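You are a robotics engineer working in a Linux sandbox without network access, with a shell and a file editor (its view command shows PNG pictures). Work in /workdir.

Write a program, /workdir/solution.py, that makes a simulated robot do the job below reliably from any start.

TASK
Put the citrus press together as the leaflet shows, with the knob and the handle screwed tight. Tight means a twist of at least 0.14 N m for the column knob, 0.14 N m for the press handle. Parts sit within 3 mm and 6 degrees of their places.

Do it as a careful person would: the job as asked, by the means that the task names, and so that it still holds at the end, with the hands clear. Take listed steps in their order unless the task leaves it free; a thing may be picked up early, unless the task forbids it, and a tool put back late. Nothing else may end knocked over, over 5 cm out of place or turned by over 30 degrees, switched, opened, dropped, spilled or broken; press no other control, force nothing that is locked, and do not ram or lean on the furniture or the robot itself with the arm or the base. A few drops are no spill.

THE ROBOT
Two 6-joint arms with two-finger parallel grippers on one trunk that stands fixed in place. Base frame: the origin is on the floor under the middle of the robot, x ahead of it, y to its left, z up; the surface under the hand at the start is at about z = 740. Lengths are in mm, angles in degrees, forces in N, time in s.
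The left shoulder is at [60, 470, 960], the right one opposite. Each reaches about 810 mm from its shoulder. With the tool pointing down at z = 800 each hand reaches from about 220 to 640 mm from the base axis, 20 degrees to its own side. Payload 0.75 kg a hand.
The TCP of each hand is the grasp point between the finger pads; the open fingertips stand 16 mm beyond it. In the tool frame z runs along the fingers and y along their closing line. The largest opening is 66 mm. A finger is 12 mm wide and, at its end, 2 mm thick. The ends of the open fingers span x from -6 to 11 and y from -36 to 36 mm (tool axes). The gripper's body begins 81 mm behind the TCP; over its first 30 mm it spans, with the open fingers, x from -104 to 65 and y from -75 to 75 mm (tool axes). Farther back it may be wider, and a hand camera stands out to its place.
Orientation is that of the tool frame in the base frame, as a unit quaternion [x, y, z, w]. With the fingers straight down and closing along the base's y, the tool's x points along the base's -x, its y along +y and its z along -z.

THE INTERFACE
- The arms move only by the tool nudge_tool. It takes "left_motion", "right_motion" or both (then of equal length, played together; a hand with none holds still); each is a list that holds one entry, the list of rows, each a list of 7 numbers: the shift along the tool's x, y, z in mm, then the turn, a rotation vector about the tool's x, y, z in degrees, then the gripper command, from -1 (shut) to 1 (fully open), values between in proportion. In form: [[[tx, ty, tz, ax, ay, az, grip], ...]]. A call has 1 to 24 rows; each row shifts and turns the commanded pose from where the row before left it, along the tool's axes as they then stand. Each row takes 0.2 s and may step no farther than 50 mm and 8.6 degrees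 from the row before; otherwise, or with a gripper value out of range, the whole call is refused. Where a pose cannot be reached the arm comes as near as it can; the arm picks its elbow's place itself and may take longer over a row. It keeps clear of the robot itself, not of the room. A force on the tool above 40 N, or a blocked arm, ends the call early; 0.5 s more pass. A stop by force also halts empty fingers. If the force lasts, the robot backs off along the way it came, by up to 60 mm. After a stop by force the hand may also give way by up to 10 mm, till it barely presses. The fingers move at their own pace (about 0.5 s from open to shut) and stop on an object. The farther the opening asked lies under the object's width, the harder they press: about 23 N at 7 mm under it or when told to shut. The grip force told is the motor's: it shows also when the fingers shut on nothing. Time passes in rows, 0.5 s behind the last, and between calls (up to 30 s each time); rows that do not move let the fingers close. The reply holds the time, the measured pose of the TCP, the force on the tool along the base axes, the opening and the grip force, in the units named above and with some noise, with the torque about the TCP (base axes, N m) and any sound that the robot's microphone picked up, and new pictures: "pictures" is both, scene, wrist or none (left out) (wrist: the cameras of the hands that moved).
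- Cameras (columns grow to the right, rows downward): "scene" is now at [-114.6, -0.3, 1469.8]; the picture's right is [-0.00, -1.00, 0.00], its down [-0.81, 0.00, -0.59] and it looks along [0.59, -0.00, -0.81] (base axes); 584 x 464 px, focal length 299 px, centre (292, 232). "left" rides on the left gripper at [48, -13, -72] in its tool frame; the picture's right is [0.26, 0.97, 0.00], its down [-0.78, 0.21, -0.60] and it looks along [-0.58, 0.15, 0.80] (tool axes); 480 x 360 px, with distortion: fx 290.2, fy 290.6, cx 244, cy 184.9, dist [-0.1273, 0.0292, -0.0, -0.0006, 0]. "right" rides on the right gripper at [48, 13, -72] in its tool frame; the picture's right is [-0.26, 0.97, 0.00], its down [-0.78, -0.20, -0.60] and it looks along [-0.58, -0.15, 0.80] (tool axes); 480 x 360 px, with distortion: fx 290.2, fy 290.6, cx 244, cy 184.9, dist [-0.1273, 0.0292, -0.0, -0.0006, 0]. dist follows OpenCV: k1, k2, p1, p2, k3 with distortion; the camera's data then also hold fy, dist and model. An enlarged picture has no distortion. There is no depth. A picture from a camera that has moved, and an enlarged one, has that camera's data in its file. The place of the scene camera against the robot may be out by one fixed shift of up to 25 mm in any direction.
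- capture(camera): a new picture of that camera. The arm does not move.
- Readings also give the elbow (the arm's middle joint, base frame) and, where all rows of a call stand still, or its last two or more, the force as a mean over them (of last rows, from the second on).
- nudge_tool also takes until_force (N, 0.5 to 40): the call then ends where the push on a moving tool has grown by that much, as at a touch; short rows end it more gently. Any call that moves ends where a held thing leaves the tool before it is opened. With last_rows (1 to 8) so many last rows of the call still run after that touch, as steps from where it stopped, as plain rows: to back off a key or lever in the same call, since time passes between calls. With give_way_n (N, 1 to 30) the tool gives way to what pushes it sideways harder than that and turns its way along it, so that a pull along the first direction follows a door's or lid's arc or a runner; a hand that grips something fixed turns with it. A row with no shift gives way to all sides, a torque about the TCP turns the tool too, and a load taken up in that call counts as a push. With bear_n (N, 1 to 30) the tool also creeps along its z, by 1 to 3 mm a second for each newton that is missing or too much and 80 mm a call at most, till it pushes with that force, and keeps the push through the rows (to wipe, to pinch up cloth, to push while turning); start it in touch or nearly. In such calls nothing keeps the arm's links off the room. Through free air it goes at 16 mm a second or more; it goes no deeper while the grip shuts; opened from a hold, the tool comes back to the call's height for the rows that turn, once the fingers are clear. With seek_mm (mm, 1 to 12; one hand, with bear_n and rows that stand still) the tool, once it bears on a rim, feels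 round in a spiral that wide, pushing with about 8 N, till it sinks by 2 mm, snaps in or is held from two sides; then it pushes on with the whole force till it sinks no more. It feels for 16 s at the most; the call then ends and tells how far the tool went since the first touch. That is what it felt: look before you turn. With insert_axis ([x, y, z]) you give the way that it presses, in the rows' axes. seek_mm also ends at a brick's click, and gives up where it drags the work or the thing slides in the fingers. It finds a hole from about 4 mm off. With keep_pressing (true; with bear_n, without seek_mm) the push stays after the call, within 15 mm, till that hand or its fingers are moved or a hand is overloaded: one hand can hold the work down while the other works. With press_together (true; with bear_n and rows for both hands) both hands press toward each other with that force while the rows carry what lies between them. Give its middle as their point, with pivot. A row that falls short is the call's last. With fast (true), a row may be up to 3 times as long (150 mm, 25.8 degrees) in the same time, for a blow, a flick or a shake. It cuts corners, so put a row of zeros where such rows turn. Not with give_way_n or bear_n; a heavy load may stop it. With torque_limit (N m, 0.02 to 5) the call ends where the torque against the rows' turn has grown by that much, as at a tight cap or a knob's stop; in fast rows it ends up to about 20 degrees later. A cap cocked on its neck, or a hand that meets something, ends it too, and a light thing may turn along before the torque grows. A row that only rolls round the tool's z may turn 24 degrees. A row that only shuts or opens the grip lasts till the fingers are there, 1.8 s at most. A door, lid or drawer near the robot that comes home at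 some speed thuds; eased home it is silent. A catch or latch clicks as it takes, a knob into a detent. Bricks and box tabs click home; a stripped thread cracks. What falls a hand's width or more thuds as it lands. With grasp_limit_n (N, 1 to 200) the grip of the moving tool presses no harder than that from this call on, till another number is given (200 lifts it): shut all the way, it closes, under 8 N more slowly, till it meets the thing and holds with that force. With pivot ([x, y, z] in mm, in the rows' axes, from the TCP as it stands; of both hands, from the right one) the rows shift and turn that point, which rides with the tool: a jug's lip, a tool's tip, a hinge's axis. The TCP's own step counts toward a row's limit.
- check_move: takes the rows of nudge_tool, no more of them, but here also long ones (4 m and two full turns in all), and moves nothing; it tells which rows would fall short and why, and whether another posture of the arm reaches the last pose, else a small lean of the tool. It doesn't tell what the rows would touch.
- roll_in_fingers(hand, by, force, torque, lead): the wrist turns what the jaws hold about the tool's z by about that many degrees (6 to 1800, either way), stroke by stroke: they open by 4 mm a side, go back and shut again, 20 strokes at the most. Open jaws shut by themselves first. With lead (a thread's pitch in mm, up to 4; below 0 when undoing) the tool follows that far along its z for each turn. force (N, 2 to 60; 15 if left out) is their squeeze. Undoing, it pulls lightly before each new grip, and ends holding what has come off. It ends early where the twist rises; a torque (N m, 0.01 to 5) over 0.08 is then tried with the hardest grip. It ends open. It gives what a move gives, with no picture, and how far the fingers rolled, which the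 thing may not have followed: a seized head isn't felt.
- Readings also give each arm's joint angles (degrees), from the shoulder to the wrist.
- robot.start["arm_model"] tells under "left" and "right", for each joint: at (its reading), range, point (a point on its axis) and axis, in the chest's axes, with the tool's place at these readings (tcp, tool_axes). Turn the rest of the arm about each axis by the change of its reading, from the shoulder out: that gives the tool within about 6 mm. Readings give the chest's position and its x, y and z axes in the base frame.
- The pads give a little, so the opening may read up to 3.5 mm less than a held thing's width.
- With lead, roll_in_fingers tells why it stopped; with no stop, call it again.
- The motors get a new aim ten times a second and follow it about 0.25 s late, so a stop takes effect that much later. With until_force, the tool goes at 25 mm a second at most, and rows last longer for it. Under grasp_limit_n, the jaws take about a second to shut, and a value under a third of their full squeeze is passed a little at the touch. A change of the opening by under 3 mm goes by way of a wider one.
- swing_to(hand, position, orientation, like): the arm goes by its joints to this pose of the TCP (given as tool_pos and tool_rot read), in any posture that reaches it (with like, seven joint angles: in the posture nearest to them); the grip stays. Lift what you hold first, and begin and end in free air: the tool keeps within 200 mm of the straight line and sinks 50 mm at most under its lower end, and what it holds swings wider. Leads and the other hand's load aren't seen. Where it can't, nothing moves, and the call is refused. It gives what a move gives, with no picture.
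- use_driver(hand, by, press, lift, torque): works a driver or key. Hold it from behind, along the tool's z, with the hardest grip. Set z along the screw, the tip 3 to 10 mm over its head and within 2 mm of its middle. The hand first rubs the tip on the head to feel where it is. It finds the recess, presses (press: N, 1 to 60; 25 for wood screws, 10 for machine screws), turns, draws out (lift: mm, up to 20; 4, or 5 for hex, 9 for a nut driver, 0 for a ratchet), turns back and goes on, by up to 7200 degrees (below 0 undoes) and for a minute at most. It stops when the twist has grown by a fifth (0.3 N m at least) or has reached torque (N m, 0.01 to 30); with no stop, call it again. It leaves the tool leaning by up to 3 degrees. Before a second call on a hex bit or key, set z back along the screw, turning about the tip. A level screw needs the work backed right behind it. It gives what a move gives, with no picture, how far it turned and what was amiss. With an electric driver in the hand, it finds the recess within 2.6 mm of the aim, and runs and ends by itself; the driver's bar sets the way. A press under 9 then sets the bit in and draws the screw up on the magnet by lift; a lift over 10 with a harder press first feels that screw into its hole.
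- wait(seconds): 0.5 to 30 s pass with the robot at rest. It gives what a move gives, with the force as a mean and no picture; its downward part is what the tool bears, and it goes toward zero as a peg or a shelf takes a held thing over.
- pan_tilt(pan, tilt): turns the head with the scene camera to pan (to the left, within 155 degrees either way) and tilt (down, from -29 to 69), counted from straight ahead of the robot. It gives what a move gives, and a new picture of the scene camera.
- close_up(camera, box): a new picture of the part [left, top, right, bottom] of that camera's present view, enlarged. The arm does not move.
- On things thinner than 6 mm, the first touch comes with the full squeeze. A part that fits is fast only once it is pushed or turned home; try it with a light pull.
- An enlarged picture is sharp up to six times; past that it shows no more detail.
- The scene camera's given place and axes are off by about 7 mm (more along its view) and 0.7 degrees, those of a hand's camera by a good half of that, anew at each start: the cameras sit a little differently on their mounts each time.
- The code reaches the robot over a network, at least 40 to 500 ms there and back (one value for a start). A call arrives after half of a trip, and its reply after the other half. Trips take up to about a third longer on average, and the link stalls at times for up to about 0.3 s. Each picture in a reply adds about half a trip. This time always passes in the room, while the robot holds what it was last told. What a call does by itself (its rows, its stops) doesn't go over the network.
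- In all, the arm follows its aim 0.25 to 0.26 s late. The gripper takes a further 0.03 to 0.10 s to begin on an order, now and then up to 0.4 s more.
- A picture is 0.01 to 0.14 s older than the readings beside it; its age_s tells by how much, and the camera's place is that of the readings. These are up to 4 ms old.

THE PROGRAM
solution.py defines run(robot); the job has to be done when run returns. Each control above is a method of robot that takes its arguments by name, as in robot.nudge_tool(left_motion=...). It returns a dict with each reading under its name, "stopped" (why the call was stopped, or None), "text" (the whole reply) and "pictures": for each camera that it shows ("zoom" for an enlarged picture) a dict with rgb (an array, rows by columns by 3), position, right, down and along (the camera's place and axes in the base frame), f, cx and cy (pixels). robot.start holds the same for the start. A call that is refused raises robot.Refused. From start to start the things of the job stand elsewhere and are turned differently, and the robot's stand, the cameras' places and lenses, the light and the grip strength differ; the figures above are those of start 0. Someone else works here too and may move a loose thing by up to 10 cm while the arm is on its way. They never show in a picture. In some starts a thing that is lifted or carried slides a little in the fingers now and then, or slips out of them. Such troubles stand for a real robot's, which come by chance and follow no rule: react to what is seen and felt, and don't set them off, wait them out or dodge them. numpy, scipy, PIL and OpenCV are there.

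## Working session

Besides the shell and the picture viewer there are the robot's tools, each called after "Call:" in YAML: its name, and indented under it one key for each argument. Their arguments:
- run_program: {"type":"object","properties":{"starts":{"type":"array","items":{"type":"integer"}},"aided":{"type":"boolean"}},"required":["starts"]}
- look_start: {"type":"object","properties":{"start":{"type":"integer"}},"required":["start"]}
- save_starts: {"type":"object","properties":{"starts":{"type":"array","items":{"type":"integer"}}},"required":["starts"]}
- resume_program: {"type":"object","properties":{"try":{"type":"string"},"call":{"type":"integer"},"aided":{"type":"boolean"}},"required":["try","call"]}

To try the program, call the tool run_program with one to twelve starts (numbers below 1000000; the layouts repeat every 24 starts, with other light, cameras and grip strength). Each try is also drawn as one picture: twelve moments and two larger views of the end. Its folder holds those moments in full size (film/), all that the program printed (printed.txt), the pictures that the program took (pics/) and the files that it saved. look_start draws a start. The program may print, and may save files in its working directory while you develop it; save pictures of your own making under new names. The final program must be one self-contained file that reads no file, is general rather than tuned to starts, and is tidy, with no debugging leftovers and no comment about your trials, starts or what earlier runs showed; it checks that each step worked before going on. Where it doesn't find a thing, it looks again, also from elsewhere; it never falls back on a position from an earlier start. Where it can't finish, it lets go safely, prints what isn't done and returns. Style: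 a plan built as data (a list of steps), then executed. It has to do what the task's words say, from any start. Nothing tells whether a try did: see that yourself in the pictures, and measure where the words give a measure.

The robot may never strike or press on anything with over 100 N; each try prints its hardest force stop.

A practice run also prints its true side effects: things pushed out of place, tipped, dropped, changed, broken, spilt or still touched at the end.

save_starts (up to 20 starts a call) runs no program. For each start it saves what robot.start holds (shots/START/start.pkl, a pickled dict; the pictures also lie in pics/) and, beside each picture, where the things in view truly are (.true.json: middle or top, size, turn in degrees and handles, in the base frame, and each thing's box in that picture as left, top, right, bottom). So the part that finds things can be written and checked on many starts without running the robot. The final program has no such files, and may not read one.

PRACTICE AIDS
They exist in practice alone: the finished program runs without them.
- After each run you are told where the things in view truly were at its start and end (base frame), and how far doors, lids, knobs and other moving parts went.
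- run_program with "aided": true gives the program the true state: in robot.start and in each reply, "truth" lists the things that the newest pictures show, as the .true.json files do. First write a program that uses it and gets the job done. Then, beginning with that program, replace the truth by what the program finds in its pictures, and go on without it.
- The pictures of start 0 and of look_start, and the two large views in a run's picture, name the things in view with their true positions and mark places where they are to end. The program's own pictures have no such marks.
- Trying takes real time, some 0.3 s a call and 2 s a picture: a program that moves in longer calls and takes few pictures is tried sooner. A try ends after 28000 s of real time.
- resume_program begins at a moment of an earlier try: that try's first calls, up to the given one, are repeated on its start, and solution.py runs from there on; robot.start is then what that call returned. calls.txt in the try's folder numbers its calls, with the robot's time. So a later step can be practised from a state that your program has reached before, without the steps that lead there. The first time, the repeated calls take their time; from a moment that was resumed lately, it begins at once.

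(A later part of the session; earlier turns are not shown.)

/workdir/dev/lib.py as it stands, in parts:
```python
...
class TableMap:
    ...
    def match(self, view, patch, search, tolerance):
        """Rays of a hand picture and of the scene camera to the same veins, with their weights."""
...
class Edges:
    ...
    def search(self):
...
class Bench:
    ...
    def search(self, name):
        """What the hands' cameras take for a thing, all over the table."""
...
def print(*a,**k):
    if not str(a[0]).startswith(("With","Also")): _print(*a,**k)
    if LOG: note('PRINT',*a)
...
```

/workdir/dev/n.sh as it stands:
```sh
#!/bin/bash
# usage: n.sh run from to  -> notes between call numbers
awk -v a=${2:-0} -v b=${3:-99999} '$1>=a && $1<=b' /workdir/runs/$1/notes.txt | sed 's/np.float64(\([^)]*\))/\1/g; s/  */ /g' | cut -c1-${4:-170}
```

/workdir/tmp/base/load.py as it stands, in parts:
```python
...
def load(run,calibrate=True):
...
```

```bash
cd /workdir; cat > dev/p1.py <<'E'
import re,glob,sys,collections
import numpy as np
# statistics of the probe loop
stats=collections.defaultdict(list)
for f in sorted(glob.glob('runs/03[1-8]_*/notes.txt')):
    L=[re.sub(r'\s+',' ',l) for l in open(f)]
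    cur=None
    for i,l in enumerate(L):
        m=re.match(r' ?(\d+) \d+s sight (\w+) \[(.*?)\] moved.* like (\S+) (\S+)',l)
        if ' bring ' in l: 
            if cur and cur['entries']: stats[cur['part']].append(cur)
            cur=dict(run=f.split('/')[1],call=l.split()[0],sc=[],entries=[],part=None,open=True,aim=[],mis=[])
        elif cur and cur['open']:
            if m:
                prev=L[i-1]; nxt=L[i+1] if i+1<len(L) else ''
                if cur['entries'] and ' entry ' not in prev and ' aim ' not in nxt: cur['open']=False; continue
                cur['part']=m[2]; cur['sc'].append((np.mean([int(x) for x in m[4].split('/')]),np.mean([int(x) for x in m[5].split('/')]),m[4],m[5]))
                cur['mis'].append(m[3])
            elif ' entry ' in l: cur['entries'].append(l)
            elif ' aim ' in l: cur['aim'].append(l)
            else:
                if cur['entries']: cur['open']=False
    if cur and cur['entries']: stats[cur['part']].append(cur)
for p,v in stats.items():
    print(p,len(v),sorted(collections.Counter(len(c['entries']) for c in v).items()))
    r=sorted((round(min(s[0] for s in c['sc'])/c['sc'][0][0],2),round(min(s[0] for s in c['sc'])),c['run'],c['call'],len(c['entries'])) for c in v)
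    print('   ',r[:6])
import pickle; pickle.dump(stats,open('tmp/p1.pkl','wb'))
E
python3 dev/p1.py
```

```text
sleeve 62 [(1, 45), (2, 9), (3, 4), (6, 3), (11, 1)]
    [(np.float64(0.64), 29, '036_start25', '251', 1), (np.float64(0.76), 30, '033_start50', '134', 1), (np.float64(0.78), 38, '031_start14', '130', 2), (np.float64(0.79), 22, '031_start17', '168', 1), (np.float64(0.79), 29, '038_start43', '132', 6), (np.float64(0.81), 30, '033_start61', '132', 1)]
cup 59 [(1, 59)]
    [(np.float64(0.63), 27, '036_start39', '409', 1), (np.float64(0.67), 33, '034_start39', '204', 1), (np.float64(0.72), 31, '034_start36', '206', 1), (np.float64(0.74), 36, '038_start44', '213', 1), (np.float64(0.75), 29, '031_start9', '251', 1), (np.float64(0.76), 27, '038_start42', '197', 1)]
bracket 61 [(1, 49), (2, 4), (3, 7), (11, 1)]
    [(np.float64(0.28), 16, '038_start36', '269', 3), (np.float64(0.63), 13, '034_start39', '395', 11), (np.float64(0.7), 27, '034_start33', '515', 1), (np.float64(0.7), 28, '036_start33', '368', 1), (np.float64(0.73), 39, '031_start17', '480', 1), (np.float64(0.78), 38, '034_start44', '307', 3)]
funnel 54 [(1, 54)]
    [(np.float64(0.58), 28, '038_start26', '353', 1), (np.float64(0.65), 34, '033_start50', '384', 1), (np.float64(0.69), 28, '036_start33', '443', 1), (np.float64(0.75), 28, '038_start28', '374', 1), (np.float64(0.77), 36, '031_start18', '335', 1), (np.float64(0.79), 42, '036_start29', '551', 1)]
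strainer 56 [(1, 48), (2, 6), (3, 2)]
    [(np.float64(0.46), 21, '034_start31', '550', 1), (np.float64(0.49), 14, '038_start28', '445', 1), (np.float64(0.51), 19, '031_start7', '429', 1), (np.float64(0.54), 30, '038_start43', '480', 1), (np.float64(0.57), 24, '033_start69', '502', 1), (np.float64(0.58), 29, '033_start63', '407', 1)]
spring 53 [(1, 52), (2, 1)]
    [(np.float64(0.76), 35, '033_start60', '577', 1), (np.float64(0.77), 29, '038_start42', '635', 1), (np.float64(0.81), 32, '031_start18', '471', 1), (np.float64(0.81), 33, '038_start36', '592', 1), (np.float64(0.83), 35, '034_start41', '836', 1), (np.float64(0.84), 26, '038_start28', '674', 1)]
head 54 [(1, 42), (2, 5), (3, 4), (5, 1), (6, 1), (10, 1)]
    [(np.float64(0.26), 8, '033_start61', '616', 2), (np.float64(0.27), 9, '038_start37', '716', 10), (np.float64(0.35), 7, '033_start64', '1226', 1), (np.float64(0.41), 14, '034_start37', '578', 6), (np.float64(0.61), 20, '033_start64', '1357', 5), (np.float64(0.66), 19, '031_start5', '567', 3)]
knob 47 [(1, 46), (11, 1)]
    [(np.float64(0.64), 21, '036_start29', '903', 1), (np.float64(0.69), 24, '033_start50', '725', 1), (np.float64(0.69), 35, '038_start36', '833', 1), (np.float64(0.71), 21, '031_start0', '644', 1), (np.float64(0.71), 29, '038_start46', '856', 1), (np.float64(0.71), 33, '038_start26', '710', 1)]
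handle 46 [(1, 43), (2, 2), (4, 1)]
    [(np.float64(0.52), 19, '038_start42', '982', 1), (np.float64(0.82), 39, '036_start29', '973', 1), (np.float64(0.83), 55, '038_start40', '910', 1), (np.float64(0.84), 29, '038_start44', '995', 1), (np.float64(0.84), 39, '031_start5', '974', 1), (np.float64(0.86), 35, '036_start32', '1014', 1)]
```

```bash
cd /workdir; cat > dev/p2.py <<'E'
import pickle,numpy as np
S=pickle.load(open('tmp/p1.pkl','rb'))
for p,v in S.items():
    for c in v:
        r=min(s[0] for s in c['sc'])/c['sc'][0][0]
        if r<0.5 or len(c['entries'])>=4:
            print('==',p,c['run'],c['call'])
            for s,m in zip(c['sc'],c['mis']): print('    ',s[2],s[3],'|',m)
E
python3 dev/p2.py | cut -c1-100 | head -230
```

```text
== sleeve 036_start39 129
     10/45/30 51/65/0 |  -0.1 0.4 262.5 -0. 0.2 -3.7
     10/64/35 58/68/0 |  -0.3 -1.3 246.8 -0.1 -0.1 -1.5
     11/59/45 59/63/0 |  -0.3 -0.1 237.9 -0.2 -2.3 0.5
     19/60/34 58/65/0 |  -0.6 -0.9 248. -0.2 -0.1 -3.1
     13/44/36 57/47/0 |  -0.3 -0.7 239.4 -0.7 -1.9 2.6
     29/62/34 50/71/0 |  0.7 1.2 246. 0.3 -0.4 -1. 
     21/58/42 47/65/0 |  0. -0.5 238.7 -0.1 0.3 -1.7
     21/49/41 47/56/0 |  -2.1 0.5 248.4 -0.7 0.4 -2.3
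     13/35/41 39/44/0 |  -2.4 0.7 240.1 0.2 -1.2 -2.8
     22/47/46 29/55/0 |  -0.1 2.3 248.5 0.2 0.1 2.4
     17/44/50 26/57/0 |  -0.2 1.4 240.6 0.2 -2.3 -3.8
     25/47/44 14/60/0 |  0.4 -1.6 248.1 0.1 -0.3 1.4
     8/49/53 0/50/0 |  -0.2 -2. 240.2 0.4 -0.5 0.3
     11/37/56 0/55/0 |  0.5 0.4 249.2 0.2 0.3 1. 
     8/44/51 0/46/0 |  -0.5 -0.4 241.1 0. -0.1 -0.3
     8/47/52 0/50/0 |  1.8 0.6 246. -0.4 0.1 -0.8
     3/30/55 0/32/0 |  0.9 2. 240.7 -0.1 0.6 0.2
     7/34/46 0/41/0 |  -2.4 -1.8 248.2 0. 0. -1.2
     6/43/47 0/46/0 |  -2.7 -2. 240.7 0.1 -0.1 -2. 
     18/42/41 0/51/0 |  2.3 -2.1 248.3 0.1 -0.1 -1.2
     13/45/50 0/52/0 |  0.9 -1.7 240.4 -0.3 0.8 0.2
     14/55/36 0/61/0 |  -2.9 0.7 249.8 0.3 0. 1.1
     17/49/54 0/55/0 |  -2.9 1.9 241.5 0.2 -0.1 0.8
== sleeve 036_start39 282
     55/48/30 61/61/0 |  -0.3 0.6 261.2 -0.9 -0.2 3.2
     61/55/23 66/65/0 |  -0.4 -0.7 246.4 -0. -0.5 -0.4
     59/56/36 62/64/0 |  -0.6 -0.3 238.2 -0. 0.1 -1. 
     58/53/29 64/63/0 |  -0.5 -0. 246.9 0.1 -0.4 3. 
     58/53/36 62/65/0 |  -0.8 0.3 238.3 -0.4 -0.2 -3.3
     57/53/30 64/70/0 |  0.7 -0.2 246.2 -0.3 -0.3 3.1
     57/49/26 64/60/0 |  0.1 -0.4 235.7 -0.2 0.1 -2.3
     58/49/25 65/65/0 |  -1.6 -0.5 249.7 0. 0.1 2.6
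     60/50/33 64/61/0 |  -2.5 0.5 241.1 0.4 0.1 -3.8
     61/51/33 61/68/0 |  0.3 1.5 247.7 -0. 0.1 4.2
     58/56/32 63/65/0 |  -0.6 -0.1 238.7 -0.7 0.2 -3.2
     62/49/25 65/61/0 |  0.1 -1.3 247.5 -0.2 0. 2.9
     57/48/22 66/64/0 |  0.1 -0.5 233.6 0.6 0.1 -3. 
== sleeve 038_start30 130
     12/44/9 18/56/0 |  -1.1 1.6 269.6 0. 0.5 4.2
     3/44/8 13/42/0 |  -0.4 -0.4 247.4 0.2 -0.3 -3.8
     24/61/9 22/54/0 |  -0.1 0.3 237.7 -0.2 0.1 0.6
     14/55/9 14/59/0 |  -1.4 -0.8 248. 0.3 -0.1 1.4
     22/58/9 32/50/0 |  0. 0.7 238.3 -0.3 0.4 0.1
     19/48/10 22/51/0 |  1.9 -0.2 247.6 -0.1 -0.1 -1.2
     26/58/10 35/53/0 |  0. 0.5 237.4 0.4 0.2 -0.7
     28/54/12 34/53/0 |  -2.5 0.1 245.2 -0.1 -0.1 0.1
     30/58/8 35/54/0 |  -2.6 1.3 239.7 0.1 -0.9 -1. 
     31/44/9 32/49/0 |  1.3 1.4 247.6 0.3 -0. -2.6
     38/51/14 38/48/0 |  -0.1 0.2 237.3 -0.5 0.5 1.1
     33/45/11 32/50/0 |  0.7 -0.8 247.4 0.2 -0. 0.2
     30/52/11 33/42/0 |  -0. 0.2 227.8 0.8 -1.2 2.4
== sleeve 038_start43 132
     32/50/28 38/44/0 |  1.6 0.4 272.8 0.4 0.1 -1.3
     28/56/24 54/51/0 |  -0.2 0.4 245.8 -0.1 0. -2.5
     24/54/19 53/48/0 |  -0. 0.1 237.7 -0.9 -1.4 -0.7
     22/54/11 44/53/0 |  -0.7 -1.6 249.6 -0. 0. -1.4
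     25/46/19 45/44/0 |  -0.1 -0.9 238.5 -1.4 -1.1 -2.3
     24/59/14 39/51/0 |  1.6 -0.1 250.1 -0.2 -0.1 2.6
     33/57/21 50/49/0 |  1.5 2.9 240.7 0.3 -0.1 -1.7
     36/34/18 48/35/0 |  -1.2 -1. 244.5 -0.6 -0.1 -0.1
     34/29/24 50/32/0 |  -0.3 -0.8 238.8 -0.9 -1.3 1.3
     39/56/37 38/54/0 |  1.1 3.4 247.5 0.4 -0.3 1.3
     43/46/33 46/51/0 |  -0. -0. 237.9 -1.2 -1.1 1.6
     34/59/32 42/53/0 |  -0.1 -1. 249.6 0.4 0.3 -0. 
     46/46/33 32/41/0 |  -0.2 -0.1 230.1 0.3 0.4 -0.2
== bracket 034_start39 395
     37/14/13 56/27/6 |  -7.5 0.1 169.8 -1.1 -1.1 1.3
     42/16/14 53/44/6 |  0.3 2.9 158.1 0.2 -0.2 -2.2
     36/19/8 52/45/6 |  0.3 4.5 150.6 1. -0. -1. 
     33/21/5 47/64/7 |  0.6 4. 158.7 -0.1 0.8 -2.4
     32/21/7 45/63/5 |  -0.2 5.4 155.1 1.4 1.5 -1.3
     27/26/6 40/61/4 |  2.3 4.9 156. -0.4 -0.3 -0.2
     29/22/10 41/48/6 |  1.9 5.2 154.6 1.4 1.6 -1. 
     28/25/10 42/43/5 |  2.7 4.6 155.5 -0. -0.5 -0.1
     36/21/10 49/53/5 |  0.5 4.7 154.5 1.2 1.3 -1.2
     27/23/7 40/63/7 |  0.6 5.5 155.5 -1. 0.3 -0.9
     36/23/10 46/44/5 |  2.2 5.4 154.5 2. 1. -0.5
     29/19/8 38/53/4 |  1. 5.2 156.5 -0.6 0.2 -0.6
     35/16/7 42/54/4 |  1. 7.6 154.5 -0.1 1.4 -2. 
     29/16/8 35/62/3 |  0.4 8.1 157.1 -0.8 0.6 -0.8
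     32/20/8 36/32/5 |  0.4 8. 155.8 -0.1 1.8 -0.8
     28/17/7 29/29/7 |  -0.1 7.9 156.4 -0.9 0.3 -0.4
     38/18/7 8/5/4 |  -1. -4.3 152.2 -0.8 1.6 0.7
     35/21/7 6/30/2 |  -2.5 -7.2 157.8 -0.3 -0.7 0.4
     21/19/9 4/29/2 |  -3.1 -3. 151.8 -0.9 1. 0.7
     33/16/8 5/28/3 |  0.7 -8.9 153. 0.1 -0.5 -0.3
     12/20/8 2/26/2 |  -0.1 -4.4 152. -0. 1.1 2. 
     21/22/8 3/45/1 |  -2.7 -3.1 156.2 -0.2 -0.2 0.1
     15/22/7 3/45/0 |  -2.4 1.5 153.8 0.5 0.8 -0.2
== bracket 038_start36 269
     73/63/36 60/64/0 |  -1.7 -0.4 180.1 0. 3.5 0.4
     73/64/27 61/62/0 |  0.9 0.6 156.1 -0.4 -0.1 0.1
     71/63/43 62/61/0 |  -0.3 0.2 148.4 -0.4 -0.2 -0.1
     72/66/25 62/60/2 |  -0.9 0.1 152.7 -0.4 -0.2 -0.1
     70/65/47 63/64/0 |  -0.3 -0.1 148.4 -0.3 -0.6 -0. 
     72/66/48 60/63/0 |  1.1 0.3 156.9 -0.2 -0. 0. 
     14/18/17 52/64/2 |  1.8 -1. 141.2 -1. -0.3 1. 
== strainer 034_start31 550
     58/46/32 40/31/14 |  1.1 0.3 33.5 0.8 -0.5 -0. 
     56/54/41 51/52/22 |  0.5 0.9 19.3 -0.1 -0.4 -0. 
     5/17/41 29/19/21 |  0.7 0.7 2. 0.4 -0.2 -0. 
== strainer 038_start28 445
     0/52/32 36/51/17 | -0.4 -0.2 41.1 -1.8 -1.1 0. 
     0/51/32 23/21/21 | -0.8 -0.1 19.7 0.4 0.3 0. 
     0/22/19 11/18/23 | -0.8 0.1 2.7 0.8 0.6 -0. 
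== head 033_start61 616
     23/49/21 0/42/0 |  1.1 -4.5 63.6 -1.5 -1.4 2.5
     23/46/22 0/30/0 |  0.3 -0.2 47. -0.8 -0.2 0.1
     15/45/12 0/15/0 | -0.6 2.1 48.4 0.7 2.6 -1.2
     31/54/17 0/37/0 |  0.9 0.2 48.4 -1.3 0. -0.3
     9/8/7 2/31/0 | -1.3 -1.3 40.7 -0.4 0.3 0.3
== head 033_start64 1226
     7/33/17 2/42/0 |  0.1 0.2 57.7 -1.8 -0.4 0.5
     1/17/2 1/38/0 |  0.1 -2. 43.1 -0.3 -2.9 0.5
     10/19/5 2/34/0 |  1.5 1.1 38.9 1.6 -1.5 -0.1
== head 033_start64 1357
     31/53/16 2/44/0 |  0.7 0.1 64.7 0.3 -0.3 -0.2
     39/55/21 2/40/0 | -0.2 -1.6 51.9 -0.6 -0.4 -0.3
     26/38/16 0/40/0 | -1.3 -1.8 47.1 -0.4 1.5 0.6
     32/58/17 1/42/0 | -0.8 -1.6 48.7 -1.1 -0.5 -0. 
     32/62/17 1/39/0 | -2.3 0.5 48.1 0.9 2.7 -0.3
     32/52/17 2/38/0 |  0.3 -0. 50.3 -0.3 -0.1 0.1
     19/25/17 1/36/0 | -0.5 0.5 48.9 0.3 5.1 -0.1
     25/59/23 0/37/0 | -0.8 1.7 47.3 -0.5 0. -0. 
     21/53/22 2/36/0 | -2.2 -0.2 47.8 0.4 1.5 -0.2
     25/49/13 1/39/0 |  1. 1.1 60.7 -0.9 0.7 -0.6
     26/49/21 0/41/0 | -1.8 0.7 47.9 -0.1 2.3 0.1
== head 034_start37 578
     38/46/19 0/40/0 |  1.4 -2.1 65.2 0.9 -1.2 0.6
     28/47/23 10/31/0 |  0.6 0.4 50.1 -1.6 -0.2 -0.3
     30/46/23 12/32/0 | -1.2 -0.4 47.3 0.1 1.4 0. 
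     30/48/22 11/29/0 |  0.4 -0.5 51.2 -0.4 0.1 -0.2
     12/14/16 14/18/0 | -2.9 2.5 45.5 -0.6 2.5 -0.9
     14/17/14 8/31/0 |  0.7 -1.5 52.1 -0.4 1.6 -0.1
     12/19/13 9/36/0 |  1.5 -3.2 45.2 -0.3 1.7 1.2
     12/21/10 4/38/0 | -1. 1.2 53.4 0.2 1.1 -0.7
     12/22/13 7/38/0 | -0.4 -0.1 48.4 0.7 1.6 -0.1
     13/24/17 8/37/0 | -0.6 2.5 52.8 1.3 0.3 0.6
     8/20/19 9/38/0 |  0.5 1.6 47.5 -1.2 1.3 -0.1
     12/23/17 9/37/0 | -0.6 -3.2 52.6 -0.6 -0.4 -0.2
     11/22/15 13/38/0 |  1.2 -1.7 39.8 -0.4 0.6 -0.1
== head 038_start37 716
     40/49/11 1/45/0 | -0.4 -2.1 75.1 -0.1 -1. 0.4
     38/64/19 10/38/0 |  1. 1.1 48.5 -1.3 -0.4 -0.3
     41/60/18 14/33/0 | -0.4 -1.6 45.8 0.3 0.8 -0.3
     38/61/19 11/40/0 |  0.4 -0.4 49.3 -0.8 -0.5 -0.4
     39/61/18 14/36/0 | -0.9 -1.3 45.9 -0.3 1. 0.1
     37/61/18 10/42/0 |  1.2 -0.5 52.6 -0.3 -0.1 0.1
     12/12/9 13/9/0 | -1.2 1.8 45.5 0.1 2.2 -0.7
     12/21/15 6/19/0 | -1.9 -0. 54.6 -1.6 2.2 -0.2
     14/12/12 12/2/0 | -1.8 0.9 48.7 -0.8 1.6 0.1
     14/19/21 10/16/0 | -0.5 2.9 55.1 -1.4 1.4 -0.1
     13/12/19 14/19/0 |  0.7 2.1 47.1 -0.9 0.9 -0.1
     10/13/13 13/22/0 |  0.2 -2.3 53.2 -0.8 -0.2 0.1
     13/14/4 14/27/0 | -0.1 -2.6 49.8 0.2 0.6 -0. 
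     14/14/7 9/40/0 |  0.3 2.1 51.8 1.9 -0.4 0.4
     15/9/4 10/22/0 |  1. 3.2 45.8 1.4 2.8 -0.7
     8/14/9 6/39/0 |  2.8 3.2 53.4 -0.5 0.2 -0.2
     10/7/14 14/10/0 |  2.1 4.7 44.7 -0.7 1.2 -0. 
     10/12/9 14/26/0 |  2.3 0.7 50.8 -1.4 0.4 0.2
     10/9/8 13/31/0 |  4.4 3.1 44.5 0.9 1.4 -1.1
     12/11/8 11/47/0 |  6.3 -0.8 53.5 -1.3 -0.5 -0.3
     19/8/8 16/27/0 |  3.8 2.6 42.2 4.3 0.6 -0.2
== knob 033_start68 736
     0/24/16 52/48/14 | -0.7 -0.5 24.1 -0.2 -1.1 -0. 
     0/19/16 50/50/20 | -1.1 0.8 20.3 0.9 0.2 0. 
     0/15/23 46/43/15 |  0.3 -1.9 11.9 -0.6 -1.6 0. 
     0/17/25 37/50/26 |  0.3 -1.1 19.6 1.9 -1.5 -0. 
     0/17/26 31/45/15 | -0.6 -2. 11.8 -0.9 0.3 -0. 
     0/25/34 43/52/30 |  0.7 0.9 20.2 1.6 2. 0. 
     0/21/29 37/48/16 |  0.4 -0.1 11.8 -0.5 1.3 0. 
     0/25/30 43/54/24 | -1.7 0.2 17.4 0.9 -0.8 0. 
     0/20/32 41/45/18 | -1.9 -0.9 11.7 -0.8 1.7 0. 
     0/21/32 43/41/25 |  1.1 1.2 19.7 0.4 -0.8 0. 
     0/16/21 44/28/15 | -1.3 1.3 11.8 -1.1 1.2 0. 
     0/20/29 43/43/20 |  0.6 -2. 19.2 0.7 -0.4 0. 
     0/21/18 46/49/11 | -1.8 -2.4 11.9 -0.8 1.1 -0. 
     0/26/20 48/54/17 | -0.6 -1.4 22.1 0.7 -0.8 -0. 
     0/23/31 40/49/14 | -1.6 -1.2 11.7 -0.6 0.4 -0. 
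     0/26/37 43/55/27 |  2. 1.3 20.6 0.4 -0.9 0. 
     0/24/36 35/46/18 |  1. 1.1 11.7 -1. 1.1 0. 
     0/26/31 42/52/24 | -2.3 -1.2 20.4 0.4 -0.1 -0. 
     0/17/26 45/43/13 | -4.7 -1.8 12.8 -1.2 1.4 -0. 
     0/23/32 42/50/21 |  0.8 -1.2 20.9 0.6 -0.8 -0. 
     0/23/27 37/48/14 |  0.3 -1.9 11.8 -1.5 1. 0. 
     0/26/26 44/52/17 | -3.5 2.4 21.2 0.5 0.1 -0. 
     0/23/28 37/49/12 | -2.3 2.2 11.7 -0.8 0.6 -0. 
== handle 031_start17 1668
     29/18/40 39/19/42 |  4.3 2.6 27.5 1.4 -2.5 0. 
     33/18/36 34/30/44 |  2.3 2.4 11. 1.2 0.6 0. 
     34/23/55 36/31/49 |  3.2 0.3 10.8 -0.6 1.8 0. 
     33/22/41 39/34/50 |  2.6 0.9 12.6 -0.1 1.3 -0. 
     29/14/35 36/23/51 |  3.2 1.1 11. 0.8 -0.2 0. 
     30/18/30 36/25/48 |  2.8 1.5 11.1 1. 0.3 -0. 
     30/19/37 37/29/48 |  4.7 1.6 11. 0.3 0.1 0. 
     35/18/44 42/26/51 |  0.9 1. 10.6 0.7 0.1 0. 
     31/16/30 35/21/42 |  0.2 -0.6 5.3 -0.1 0.1 0. 
```

```bash
cd /workdir; cat > dev/p3.py <<'E'
import pickle,numpy as np,re
np.set_printoptions(precision=1,suppress=True,linewidth=190)
S=pickle.load(open('tmp/p1.pkl','rb'))
vec=lambda l: np.array([float(x) for x in re.search(r'\[(.*)\]',l)[1].split()])
for p in S:
    A=np.array([vec(c['aim'][0]) for c in S[p] if c['aim']]); E=np.array([vec(c['entries'][-1]) for c in S[p] if c['aim']])
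    M=np.array([[float(x) for x in c['mis'][1].split()] for c in S[p] if c['aim']])
    print(p,'aim',A.mean(0),A.std(0),'last entry',E.mean(0),E.std(0),'first hover',M.mean(0)[:3],M.std(0)[:3])
for c in S['head']:
    print(c['run'],c['call'],' | '.join(f'{vec(a)} {vec(e)}' for a,e in list(zip(c['aim'],c['entries']))[:3]), len(c['entries']))
E
python3 dev/p3.py; grep -h "PLAN head" runs/03[1-8]_*/notes.txt | awk '{print $5,$6}' | sed 's/ [0-9.]*$//' | sort | uniq -c | sort -rn | head -20
```

```text
sleeve aim [ 0.4 -0.1 -1.7] [0.6 0.5 1.6] last entry [ 0.4 -0.  -0.3] [0.5 0.5 2.1] first hover [ -0.2  -0.1 246.2] [0.6 0.7 1.6]
cup aim [-0.2  0.2 -1.2] [0.6 0.7 1.3] last entry [ 0.7 -0.1  2.8] [0.5 0.8 0.3] first hover [ 0.6 -0.2  9.2] [0.8 0.9 1. ]
bracket aim [ 0.  -0.1 -1.5] [0.5 0.5 1.9] last entry [ 0.1  0.1 -0.6] [0.4 0.4 2.7] first hover [ -0.1  -0.  155.9] [0.6 0.8 2.1]
funnel aim [-0.1 -0.3 -1.4] [0.6 0.6 1.3] last entry [-0.2 -0.3 -1.5] [0.7 0.8 1.1] first hover [ 0.5  0.6 20.1] [1.  0.8 1.5]
strainer aim [-0.1 -0.3 -1.5] [0.6 0.7 1.4] last entry [-0.2 -0.4 -1.5] [0.5 0.6 1.8] first hover [ 0.1  0.3 20.5] [0.6 0.7 1.4]
spring aim [ 0.  -0.1 -1.5] [0.6 0.6 1.9] last entry [ 0.1 -0.2 -1.4] [0.6 0.5 1.5] first hover [ -0.2   0.1 128.9] [0.7 0.7 1.6]
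head aim [ 0.2  0.1 -3.4] [0.5 0.6 2.2] last entry [ 0.1  0.  -2.6] [0.6 0.9 2.8] first hover [ 0.4 -0.  49.6] [0.5 1.  2.5]
knob aim [ 0.3 -0.1 -0.5] [0.6 0.7 1.6] last entry [0.4 0.2 3.2] [0.3 0.5 0.9] first hover [-0.4 -0.  19.1] [0.7 0.7 1.5]
handle aim [-0.1  0.3 -1. ] [0.8 0.6 1.7] last entry [-0.2  0.5  2.2] [0.4 0.6 0.3] first hover [ 0.  -0.3 19. ] [0.9 0.7 1.9]
031_start0 576 [ 0.7  0.1 -2.5] [ 0.4  0.8 -4.9] 1
031_start1 613 [ 0.   0.5 -4.8] [0.3 1.2 6.5] | [-1.2 -0.7 -3.2] [ 0.   0.3 -0.3] 2
031_start11 611 [-0.4  0.2 -4.5] [-0.2  0.  -3.4] 1
031_start14 649 [ 0.2  0.6 -1.3] [-0.  -0.2 -0.8] 1
031_start17 991 [ 0.6  0.3 -2.8] [0.7 1.1 7.6] | [ 0.  -0.  -0.6] [ 0.4 -0.1  9. ] | [-0.4  0.7 -1.1] [ 1.4  1.8 -5. ] 3
031_start18 537 [-1.  -0.4 -0.5] [-0.1 -0.1 -1.9] 1
031_start23 706 [ 0.1  0.2 -4.4] [ 0.2 -0.6  5.7] | [-0.4  0.1 -0.7] [ 0.   0.  -1.7] 2
031_start3 539 [-0.1 -0.3 -2.4] [ 0.6  1.  -1.7] 1
031_start5 567 [-0.3 -0.2 -1.2] [ 1.7 -0.4  8. ] | [ 0.6 -0.6 -2.6] [-1.6  0.1  5.4] | [-1.5  0.3 -1.2] [ 0.7  1.3 -1.4] 3
031_start7 558 [-0.2 -0.8 -3.7] [-0.3 -1.8 -1.1] 1
031_start8 526 [ 0.1  0.4 -1.4] [-0.2  0.6 -2. ] 1
031_start9 620 [ 0.4 -0.6 -0.6] [ 0.8 -0.7  6.6] | [-1.1  0.1 -2.9] [ 0.1 -0.1 -0.5] 2
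033_start50 658 [ 0.2 -0.2 -5.7] [ 0.2 -0.5 -5.9] 1
033_start52 672 [ 0.2  0.3 -2.4] [-0.   0.2 -1.8] 1
033_start54 750 [ 0.8  0.  -5.3] [ 0.1 -0.1 -7. ] 1
033_start58 717 [ 0.1  0.2 -0.5] [0.3 0.1 6.4] | [ 0.4 -0.3 -0.6] [ 0.6 -0.4  7.2] | [ 0.1 -0.6 -2.5] [ 1.3  0.3 -3. ] 3
033_start60 767 [ 0.   0.4 -3.4] [ 0.1  0.4 -4.2] 1
033_start61 616 [ 0.4 -0.8 -3.8] [-0.5 -0.   7.6] | [-0.7 -0.3 -3.1] [-0.4 -0.6  2.5] 2
033_start61 750 [-0.4  1.1 -0.9] [-0.6  0.9 -5.8] 1
033_start63 596 [-0.2  0.4 -1.7] [-0.1 -0.1 -5.7] 1
033_start64 1226 [ 0.5  1.  -8.8] [0.2 1.2 3.2] 1
033_start64 1357 [ 1.4  1.2 -5. ] [0.3 1.4 7.5] | [ 1.  -0.3 -3.5] [ 0.8 -0.1  8. ] | [ 0.4 -0.3 -4.2] [-0.5 -0.6  5.9] 5
033_start64 1494 [ 0.5 -0.  -9.6] [ 0.1  0.7 -6.7] 1
033_start67 696 [ 0.1  0.1 -2.6] [ 0.1  1.2 -2.8] 1
033_start68 594 [-0.6  1.2 -3.6] [ 0.2  1.  -1.8] 1
033_start70 706 [ 0.  -0.7 -5.9] [ 0.4  0.2 -7.5] 1
034_start31 688 [ 0.4 -0.4  0.7] [-0.   0.9  5.5] | [-0.8  0.6 -4.5] [ 0.   1.1 -2.9] 2
034_start33 863 [ 0.6  0.1 -4.7] [ 0.2 -0.1 -2.2] 1
034_start36 761 [ 0.6 -1.3 -5.4] [ 0.3 -1.3 -6.8] 1
034_start37 578 [-0.2 -0.9 -3.1] [1.  0.5 7.6] | [-0.3 -1.1 -2.6] [ 0.3 -1.3  4.8] | [-0.2  0.7 -3.8] [-0.8  0.2  4.6] 6
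034_start37 711 [ 0.1 -0.5 -5.1] [-0.  -0.6 -0.2] 1
034_start43 1136 [-0.1 -0.2 -2.3] [ 0.2 -0.3 -4.2] 1
034_start44 598 [ 0.3  0.6 -3.1] [ 0.6  0.2 -3.5] 1
036_start25 916 [-0.5 -0.4 -2.4] [ 0.2 -0.7 -2.5] 1
036_start27 617 [ 1.2  0.1 -4.4] [-0.4 -0.5 -2.1] 1
036_start29 824 [-1.1  0.5 -4.4] [-0.2 -0.  -4.6] 1
036_start31 631 [-0.1  0.3  0.2] [ 0.2  0.3 -2.8] 1
036_start32 879 [-0.2 -0.2 -1.4] [-0.2  0.8 -4.9] 1
036_start33 695 [-0.   0.2 -3.2] [-0.1 -0.6 -2.1] 1
036_start35 773 [ 1.3  0.2 -5.6] [ 0.4  0.1 -4.8] 1
036_start42 816 [-0.4 -0.  -4.6] [ 0.  -0.6 -1.9] 1
036_start45 640 [ 0.8  0.4 -5.4] [-0.1  1.   6.2] | [ 0.6  0.6 -0.2] [0.1 1.1 5.8] | [-0.1  0.9 -3.1] [ 1.3  2.4 -1.5] 3
038_start24 856 [ 0.6  0.2 -0.8] [ 0.2 -0.7 -1. ] 1
038_start26 638 [ 0.9  0.7 -6. ] [ 0.9  0.8 -5.2] 1
038_start28 741 [ 0.4  0.8 -4.4] [-0.4  0.  -2.5] 1
038_start30 837 [ 0.3 -0.3 -7.7] [ 0.2 -0.6 -6.6] 1
038_start34 769 [-0.1 -0.8 -3.6] [ 0.  -1.8 -2.8] 1
038_start36 676 [-0.6  0.3 -4.4] [-0.2  0.1 -1.9] 1
038_start37 716 [ 0.9 -1.1 -3.8] [0.3 1.7 6.9] | [ 0.4  1.1 -3.1] [0.8 0.6 6.9] | [-0.5 -0.4 -1.7] [ 1.1 -1.1  4.8] 10
038_start40 639 [-0.2  0.5  0. ] [ 0.1  0.1 -2.8] 1
038_start42 703 [ 0.7  0.6 -4.5] [ 0.2  0.1 -3. ] 1
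038_start43 720 [-0.7 -0.4 -0.4] [-0.1 -0.1 -2.5] 1
038_start44 671 [ 0.1  0.3 -2.8] [ 0.4 -0.4 -4.5] 1
038_start46 700 [ 0.3 -0.4 -3.9] [-0.3 -1.3 -1.7] 1
     22 L60w22
     13 L42w22
     12 L54w22
     10 L48w22
      7 L36w22
      4 L18w22
      3 L66w22
      2 R48w22
      2 L96w42
      2 L0w22 L0w22
      1 R6w22 R60w22
      1 R60w22
      1 L90w42
      1 L78w42
      1 L30w22 L24w22
      1 L30w22
      1 L24w22
      1 L18w22 R48w22
      1 L18w22 L66w22
      1 L114w42
```

```bash
cd /workdir; cat > dev/p4.py <<'E'
import pickle,numpy as np
S=pickle.load(open('tmp/p1.pkl','rb'))
for p,v in S.items():
    out=[]
    for c in v:
        s=[min(a,2*b) for a,b,*_ in c['sc']]
        for k in range(2,len(s),2):
            out.append((round(s[k]/s[k-1],2),round(s[k]/s[0],2),round(s[k]),c['run'],c['call'],k//2,c['sc'][k-1][2:],c['sc'][k][2:]))
    print(p,len(out))
    for o in sorted(out)[:6]: print('   ',*o)
E
python3 dev/p4.py; dev/n.sh 033_start61 616 760 150 | head -60
```

```text
sleeve 104
    0.64 0.75 21 036_start39 129 8 ('8/47/52', '0/50/0') ('3/30/55', '0/32/0')
    0.74 0.88 36 034_start33 220 2 ('51/48/45', '52/37/0') ('53/38/16', '52/31/0')
    0.79 0.64 29 036_start25 251 1 ('8/52/52', '51/49/0') ('2/53/33', '49/40/0')
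    0.79 0.9 27 038_start26 135 1 ('29/55/19', '59/51/60') ('26/38/17', '66/34/59')
    0.8 1.05 30 036_start39 129 4 ('21/49/41', '47/56/0') ('13/35/41', '39/44/0')
    0.82 1.09 31 036_start39 129 2 ('19/60/34', '58/65/0') ('13/44/36', '57/47/0')
cup 59
    0.73 0.63 27 036_start39 409 1 ('35/42/33', '41/26/15') ('20/30/30', '40/24/13')
    0.74 0.67 33 034_start39 204 1 ('40/48/45', '48/37/22') ('28/31/39', '50/31/14')
    0.8 0.82 31 031_start7 205 1 ('10/53/53', '33/31/28') ('8/46/39', '30/30/19')
    0.85 0.82 37 033_start61 241 1 ('44/45/41', '54/26/11') ('28/45/38', '52/21/9')
    0.86 0.77 28 036_start29 315 1 ('13/46/39', '34/32/33') ('5/34/45', '36/29/28')
    0.86 0.77 39 031_start3 201 1 ('50/56/29', '49/34/9') ('41/46/29', '50/27/11')
bracket 89
    0.26 0.28 16 038_start36 269 3 ('72/66/48', '60/63/0') ('14/18/17', '52/64/2')
    0.65 0.53 11 034_start39 395 8 ('28/17/7', '29/29/7') ('38/18/7', '8/5/4')
    0.7 0.63 13 034_start39 395 10 ('33/16/8', '5/28/3') ('12/20/8', '2/26/2')
    0.74 0.88 44 031_start0 302 1 ('71/77/28', '58/60/11') ('69/54/8', '48/58/3')
    0.78 0.77 16 034_start39 395 9 ('35/21/7', '6/30/2') ('21/19/9', '4/29/2')
    0.81 0.7 28 036_start33 368 1 ('51/21/33', '40/16/5') ('45/13/27', '37/9/1')
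funnel 54
    0.58 0.58 30 033_start50 384 1 ('52/52', '46/10') ('33/35', '25/5')
    0.6 0.77 33 031_start5 369 1 ('48/62', '51/14') ('45/54', '33/0')
    0.66 0.48 23 031_start18 335 1 ('36/37', '35/0') ('39/36', '23/0')
    0.81 0.82 43 036_start42 558 1 ('57/61', '53/0') ('55/59', '43/0')
    0.84 0.88 45 034_start44 401 1 ('62/45', '56/22') ('57/33', '46/19')
    0.86 0.69 28 036_start33 443 1 ('50/24/22', '38/14/0') ('47/18/18', '42/8/0')
strainer 66
    0.42 0.46 21 034_start31 550 1 ('56/54/41', '51/52/22') ('5/17/41', '29/19/21')
    0.45 0.62 19 031_start7 429 1 ('41/41/44', '20/23/41') ('1/25/31', '22/28/45')
    0.49 0.49 14 038_start28 445 1 ('0/51/32', '23/21/21') ('0/22/19', '11/18/23')
    0.51 0.57 24 033_start69 502 1 ('53/47/40', '41/47/12') ('7/36/29', '42/34/6')
    0.52 0.54 30 038_start43 480 1 ('61/59/52', '53/40/6') ('31/22/36', '51/28/3')
    0.58 0.59 29 036_start24 470 1 ('61/47/44', '52/41/34') ('29/32/27', '37/25/19')
spring 54
    0.77 0.84 27 038_start43 655 1 ('27/40/38', '56/45/22') ('21/24/36', '54/34/22')
    0.83 0.76 35 033_start60 577 1 ('38/56/33', '51/56/15') ('36/35/34', '35/47/18')
    0.84 0.86 32 031_start8 456 1 ('26/50/40', '61/47/7') ('26/37/34', '53/34/11')
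    0.86 0.83 35 034_start41 836 1 ('40/38/43', '61/32/0') ('34/41/29', '56/21/9')
    0.86 0.89 28 038_start46 567 2 ('32/34/32', '56/39/14') ('31/28/25', '54/26/8')
    0.86 0.9 30 033_start58 645 1 ('34/39/33', '52/36/13') ('36/31/24', '40/39/8')
head 85
    0.32 0.29 8 033_start61 616 2 ('31/54/17', '0/37/0') ('9/8/7', '2/31/0')
    0.32 0.36 11 038_start37 716 3 ('37/61/18', '10/42/0') ('12/12/9', '13/9/0')
    0.5 0.36 10 033_start61 616 1 ('23/46/22', '0/30/0') ('15/45/12', '0/15/0')
    0.52 0.52 14 034_start37 578 2 ('30/48/22', '11/29/0') ('12/14/16', '14/18/0')
    0.53 0.34 11 038_start40 639 1 ('34/40/21', '3/27/0') ('35/35/18', '0/16/0')
    0.55 0.65 28 036_start25 916 1 ('61/50/42', '4/29/53') ('60/61/40', '11/31/0')
knob 57
    0.7 0.92 12 033_start68 736 5 ('0/21/32', '43/41/25') ('0/16/21', '44/28/15')
    0.75 0.69 35 038_start36 833 1 ('56/40/42', '63/25/34') ('50/23/31', '59/23/30')
    0.75 1.08 14 033_start68 736 9 ('0/26/31', '42/52/24') ('0/17/26', '45/43/13')
    0.76 1.36 25 036_start27 839 1 ('0/51/49', '42/55/47') ('0/47/29', '36/52/27')
    0.77 1.05 22 031_start17 1086 1 ('21/49/17', '54/49/18') ('29/26/12', '52/35/19')
    0.78 0.71 29 038_start46 856 1 ('43/34/34', '56/34/34') ('44/22/21', '53/35/32')
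handle 51
    0.74 1.05 38 038_start28 1019 1 ('52/59/43', '6/37/63') ('48/64/44', '4/33/20')
    0.77 0.84 29 038_start44 995 1 ('26/59/27', '0/42/40') ('18/41/27', '0/48/44')
    0.77 1.36 29 036_start33 930 1 ('37/53/23', '35/25/11') ('37/39/11', '38/23/20')
    0.79 0.89 26 031_start17 1668 4 ('35/18/44', '42/26/51') ('31/16/30', '35/21/42')
    0.81 0.9 26 031_start17 1668 2 ('33/22/41', '39/34/50') ('29/14/35', '36/23/51')
    0.82 1.01 44 033_start60 899 1 ('55/59/45', '49/49/38') ('47/50/34', '46/51/44')
616 1190s refit head [52] like 22/57
616 1190s in hand [ 0.2 -0.3 -0.5 -0. 0.1 0.2]
616 1190s bring [ 63.5 32.9 71.1 -57. 60.9 87. ] [ 63.5 30.6 61.3 -52.2 67.9 76.1]
622 1202s refit head [37] like 23/29
622 1202s refit head [38, 12, 15, 10, 14, 21, 28, 23, 27] like 20/24
622 1202s refit head [37, 6, 9, 8, 11, 11, 4, 3, 7, 10, 10, 16, 10, 8, 8] like 20/23
622 1202s in hand [ 0.3 2.9 0.5 -3.4 1.2 -1.1]
629 1216s sight head [ 1.1 -4.5 63.6 -1.5 -1.4 2.5] moved [ 0. -0.6 -0.3 1.1] [ 0.1 -0.2 0.2 0.1] like 23/49/21 0/42/0
634 1221s sight head [ 0.3 -0.2 47. -0.8 -0.2 0.1] moved [-0.2 -0.1 -0.6 0.3] [-0.1 -0.3 0. 0. ] like 23/46/22 0/30/0
635 1224s aim [ 0.4 -0.8 -3.8]
636 1226s entry [-0.5 -0. 7.6]
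640 1227s sight head [-0.6 2.1 48.4 0.7 2.6 -1.2] moved [-0.1 -0.7 -0.3 2.1] [-0.2 -0.1 0. 0. ] like 15/45/12 0/15/0
645 1232s sight head [ 0.9 0.2 48.4 -1.3 0. -0.3] moved [0.4 0. 0.5 1. ] [ 0.2 -0.1 0. 0. ] like 31/54/17 0/37/0
646 1235s aim [-0.7 -0.3 -3.1]
647 1237s entry [-0.4 -0.6 2.5]
651 1238s sight head [-1.3 -1.3 40.7 -0.4 0.3 0.3] moved [-1. 1.1 1.8 0.8] [ 0.4 -0.2 0. 0. ] like 9/8/7 2/31/0
652 1243s slide [-4.8 -2.3 -3.1]
658 1248s sight head [ 1.2 1.4 -2. -2.2 -1. -0.1] moved [3.7 0.3 4.8 2. ] [-0.3 0.6 -0.2 0.1] like 5/15 28/26
667 1265s base 0.63 [-0.2 -0.2 0. 0. -0. 0. ]
667 1265s gone drying ring 0.14 0.89
667 1265s survey leaf62 base76 peg 81 hand90 knob52T72 dryi91 missing [] cpu 263 real 2288
673 1277s refit head [20, 23, 20, 20, 16] like 18/18
673 1277s PRINT With the head: the head is not at its place.
673 1277s trace see_at_place < fit_part < do
681 1288s base 0.63 [ 0.3 -0.1 0. 0. -0. 0.1]
681 1288s survey leaf62 base76 peg 81 hand90 knob52T72 dryi91 head74 missing [] cpu 271 real 2330
687 1303s refit head [65] like 63/57
689 1310s PLAN head R6w22 R60w22 2.3 [ 53.5 33.7 97.9 -6.9 45. -124.4]
696 1324s refit head [61] like 60/56
696 1324s approach moved [ 0.1 -0.2 0.1]
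699 1331s at grip [ 0. 0.8 0.6 -0.2 0. -0.1]
700 1332s gap 23.9 22
701 1334s slide [-1.5 -1.6 -4.1]
702 1336s slide [-1.1 -1.2 -5.8]
706 1339s refit head [50] like 51/38
706 1339s in hand [ 0.1 1.1 -0.6 0.9 0.5 -0. ]
706 1339s bring [ 16.4 15.9 132.6 -9. 34.4 -66. ] [ 16.4 6.4 130.8 -7.1 45.6 -68.4]
712 1351s refit head [52] like 45/49
712 1351s in hand [ 0. -0.1 -0.1 -0.2 -0.2 0.3]
725 1373s base 0.62 [-0.1 -0. 0.1 0.1 -0. 0. ]
725 1373s survey leaf62 base76 peg 81 hand90 knob52T72 dryi91 head74 missing [] cpu 277 real 2438
731 1381s refit head [69] like 61/59
733 1385s PLAN head R60w22 0.3 [ -21.7 35.5 129.1 -119. -66.7 15.9]
741 1399s refit head [63] like 31/67
741 1399s approach moved [-0.2 -0.6 0.2]
743 1404s at grip [-0.2 0.4 0.4 0.2 -0. 0.2]
744 1405s gap 23.5 22
745 1408s slide [ 0.3 -0.3 -0.9]
746 1410s slide [ 0.5 -0.1 -1.6]
750 1412s refit head [51] like 19/51
750 1412s in hand [ 0.7 0.4 -0. 0.8 0.4 -0.4]
750 1412s bring [ 66.3 40. 62.3 -63. 62.3 89.5] [ 66.3 38. 52.2 -58.1 68.3 77.9]
759 1433s refit head [31] like 23/15
759 1433s refit head [31, 10, 10, 4, 8, 24, 11, 24, 24] like 26/14
759 1433s refit head [31, 11, 10, 10, 12, 12, 7, 8, 9, 7, 10, 13, 10, 10, 9] like 26/16
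759 1433s in hand [-1.3 -0.5 0.5 -0.4 0.1 0. ]
```

```bash
cd /workdir; cat > dev/p5.py <<'E'
import pickle,numpy as np
S=pickle.load(open('tmp/p1.pkl','rb'))
out=[];hov=[]
for p,v in S.items():
    if p in('cup','funnel','strainer'): continue
    for c in v:
        s=[a for a,b,*_ in c['sc']]
        for k in range(2,len(s),2):
            out.append((round(s[k]/s[k-1],2),round(s[k]/max(s[:k]),2),round(s[k]),p,c['run'],c['call'],k//2,len(s)//2,c['sc'][0][2],c['sc'][k-1][2],c['sc'][k][2]))
for o in sorted(out)[:16]: print('   ',*o)
print()
seen=set()
for o in sorted(out,key=lambda o:o[1]):
    if o[4:6] not in seen and len(seen)<16: seen.add(o[4:6]); print('   ',*o)
E
python3 dev/p5.py; dev/n.sh 033_start64 1226 1290 150 | head -40
```

```text
    0.24 0.24 8 head 033_start61 616 2 2 23/49/21 31/54/17 9/8/7
    0.26 0.26 16 bracket 038_start36 269 3 3 73/63/36 72/66/48 14/18/17
    0.28 0.27 11 head 038_start37 716 3 10 40/49/11 37/61/18 12/12/9
    0.42 0.41 14 head 034_start37 578 2 6 38/46/19 30/48/22 12/14/16
    0.6 0.53 20 head 033_start64 1357 3 5 31/53/16 32/52/17 19/25/17
    0.63 0.63 19 head 031_start5 567 2 3 30/37/18 33/47/9 19/22/15
    0.7 0.56 13 bracket 034_start39 395 10 11 37/14/13 33/16/8 12/20/8
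    0.7 0.63 12 knob 033_start68 736 5 11 0/24/16 0/21/32 0/16/21
    0.7 0.7 27 head 033_start64 1357 1 5 31/53/16 39/55/21 26/38/16
    0.74 0.74 36 sleeve 034_start33 220 2 2 48/32/42 51/48/45 53/38/16
    0.74 0.74 44 bracket 031_start0 302 1 2 70/56/23 71/77/28 69/54/8
    0.75 0.68 14 knob 033_start68 736 9 11 0/24/16 0/26/31 0/17/26
    0.75 0.69 35 knob 038_start36 833 1 1 55/52/44 56/40/42 50/23/31
    0.76 0.76 25 knob 036_start27 839 1 1 0/29/27 0/51/49 0/47/29
    0.77 0.77 22 knob 031_start17 1086 1 1 0/42/22 21/49/17 29/26/12
    0.77 0.77 27 spring 038_start43 655 1 1 32/33/31 27/40/38 21/24/36

    0.87 0.22 9 head 038_start37 716 9 10 40/49/11 10/12/9 10/9/8
    0.24 0.24 8 head 033_start61 616 2 2 23/49/21 31/54/17 9/8/7
    0.26 0.26 16 bracket 038_start36 269 3 3 73/63/36 72/66/48 14/18/17
    0.42 0.41 14 head 034_start37 578 2 6 38/46/19 30/48/22 12/14/16
    0.6 0.53 20 head 033_start64 1357 3 5 31/53/16 32/52/17 19/25/17
    0.7 0.56 13 bracket 034_start39 395 10 11 37/14/13 33/16/8 12/20/8
    1.7 0.6 11 head 033_start64 1226 1 1 7/33/17 1/17/2 10/19/5
    0.63 0.63 19 head 031_start5 567 2 3 30/37/18 33/47/9 19/22/15
    0.7 0.63 12 knob 033_start68 736 5 11 0/24/16 0/21/32 0/16/21
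    0.79 0.64 29 sleeve 036_start25 251 1 1 19/69/49 8/52/52 2/53/33
    0.81 0.69 24 knob 033_start50 725 1 1 23/36/46 10/34/45 8/41/23
    0.75 0.69 35 knob 038_start36 833 1 1 55/52/44 56/40/42 50/23/31
    0.79 0.69 26 handle 031_start17 1668 4 4 29/18/40 35/18/44 31/16/30
    0.82 0.7 29 sleeve 036_start39 129 8 11 10/45/30 8/47/52 3/30/55
    0.91 0.7 27 bracket 034_start33 515 1 1 41/38/35 43/28/17 44/18/18
    0.81 0.7 28 bracket 036_start33 368 1 1 58/29/35 51/21/33 45/13/27
1226 2633s refit head [44] like 13/44
1226 2633s refit head [43, 10, 18, 17, 16, 31, 31, 29, 32] like 14/43
1226 2633s in hand [ 0.5 -0.2 -0.1 0.2 -0.7 -0.8]
1226 2633s bring [ 55.4 44.9 55.7 -67.6 54.4 84.5] [ 55.4 43.2 45.1 -60.5 59.8 71.4]
1232 2651s refit head [19] like 17/7
1232 2651s refit head [17, 8, 17, 9, 1, 10, 24, 10, 27] like 16/9
1232 2651s refit head [25, 4, 3, 5, 7, 14, 2, 3, 6, 5, 9, 8, 7, 5, 11] like 28/10
1240 2666s sight head [ 0.1 0.2 57.7 -1.8 -0.4 0.5] moved [1.8 0. 0.8 1.3] [0.4 0.3 0.3 0.1] like 7/33/17 2/42/0
1245 2670s sight head [ 0.1 -2. 43.1 -0.3 -2.9 0.5] moved [-0.3 0.6 1.9 2.3] [ 0.1 -1.3 -0. 0.1] like 1/17/2 1/38/0
1246 2673s aim [ 0.5 1. -8.8]
1247 2675s entry [0.2 1.2 3.2]
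1251 2676s sight head [ 1.5 1.1 38.9 1.6 -1.5 -0.1] moved [ 1.1 -1. -0.4 2.4] [ 0.1 0.3 -0.1 0. ] like 10/19/5 2/34/0
1252 2680s slide [ 0.7 -1.1 34.8]
1254 2684s eased [ 2.8 0.2 16.1]
1254 2684s PRINT With the head: the head jams.
1254 2684s trace mount < fit_part < do
1256 2687s slide [ -0.7 1. -16.1]
1258 2689s eased [-0.7 0.1 -9.2]
1259 2692s slide [-0.2 0.3 -8.6]
1261 2694s eased [-0.5 -0.2 -8.8]
1265 2696s refit head [13] like 14/10
1265 2696s refit head [15, 12, 16, 10, 0, 21, 11, 23, 20] like 21/14
1265 2696s refit head [24, 10, 9, 7, 5, 8, 7, 8, 6, 11, 7, 9, 12, 21, 18] like 20/15
1275 2723s base 0.59 [ 0.7 -0.6 0.1 -0. 0. -0.1]
1275 2723s survey leaf57 base66 peg 78 dryi90 hand92 knob65 missing ['cup'] cpu 937 real 4411
1275 2723s bring [ 56. 44.1 58.6 106.3 -53.8 -90.9] [ 56. 41.8 49.3 113.8 -57.9 -104.2]
1282 2750s refit head [7] like 9/3
1282 2750s refit head [10, 9, 14, 9, 5, 8, 15, 9, 17] like 17/1
1282 2750s refit head [17, 6, 5, 6, 4, 8, 6, 9, 3, 5, 9, 6, 9, 11, 8] like 15/3
```

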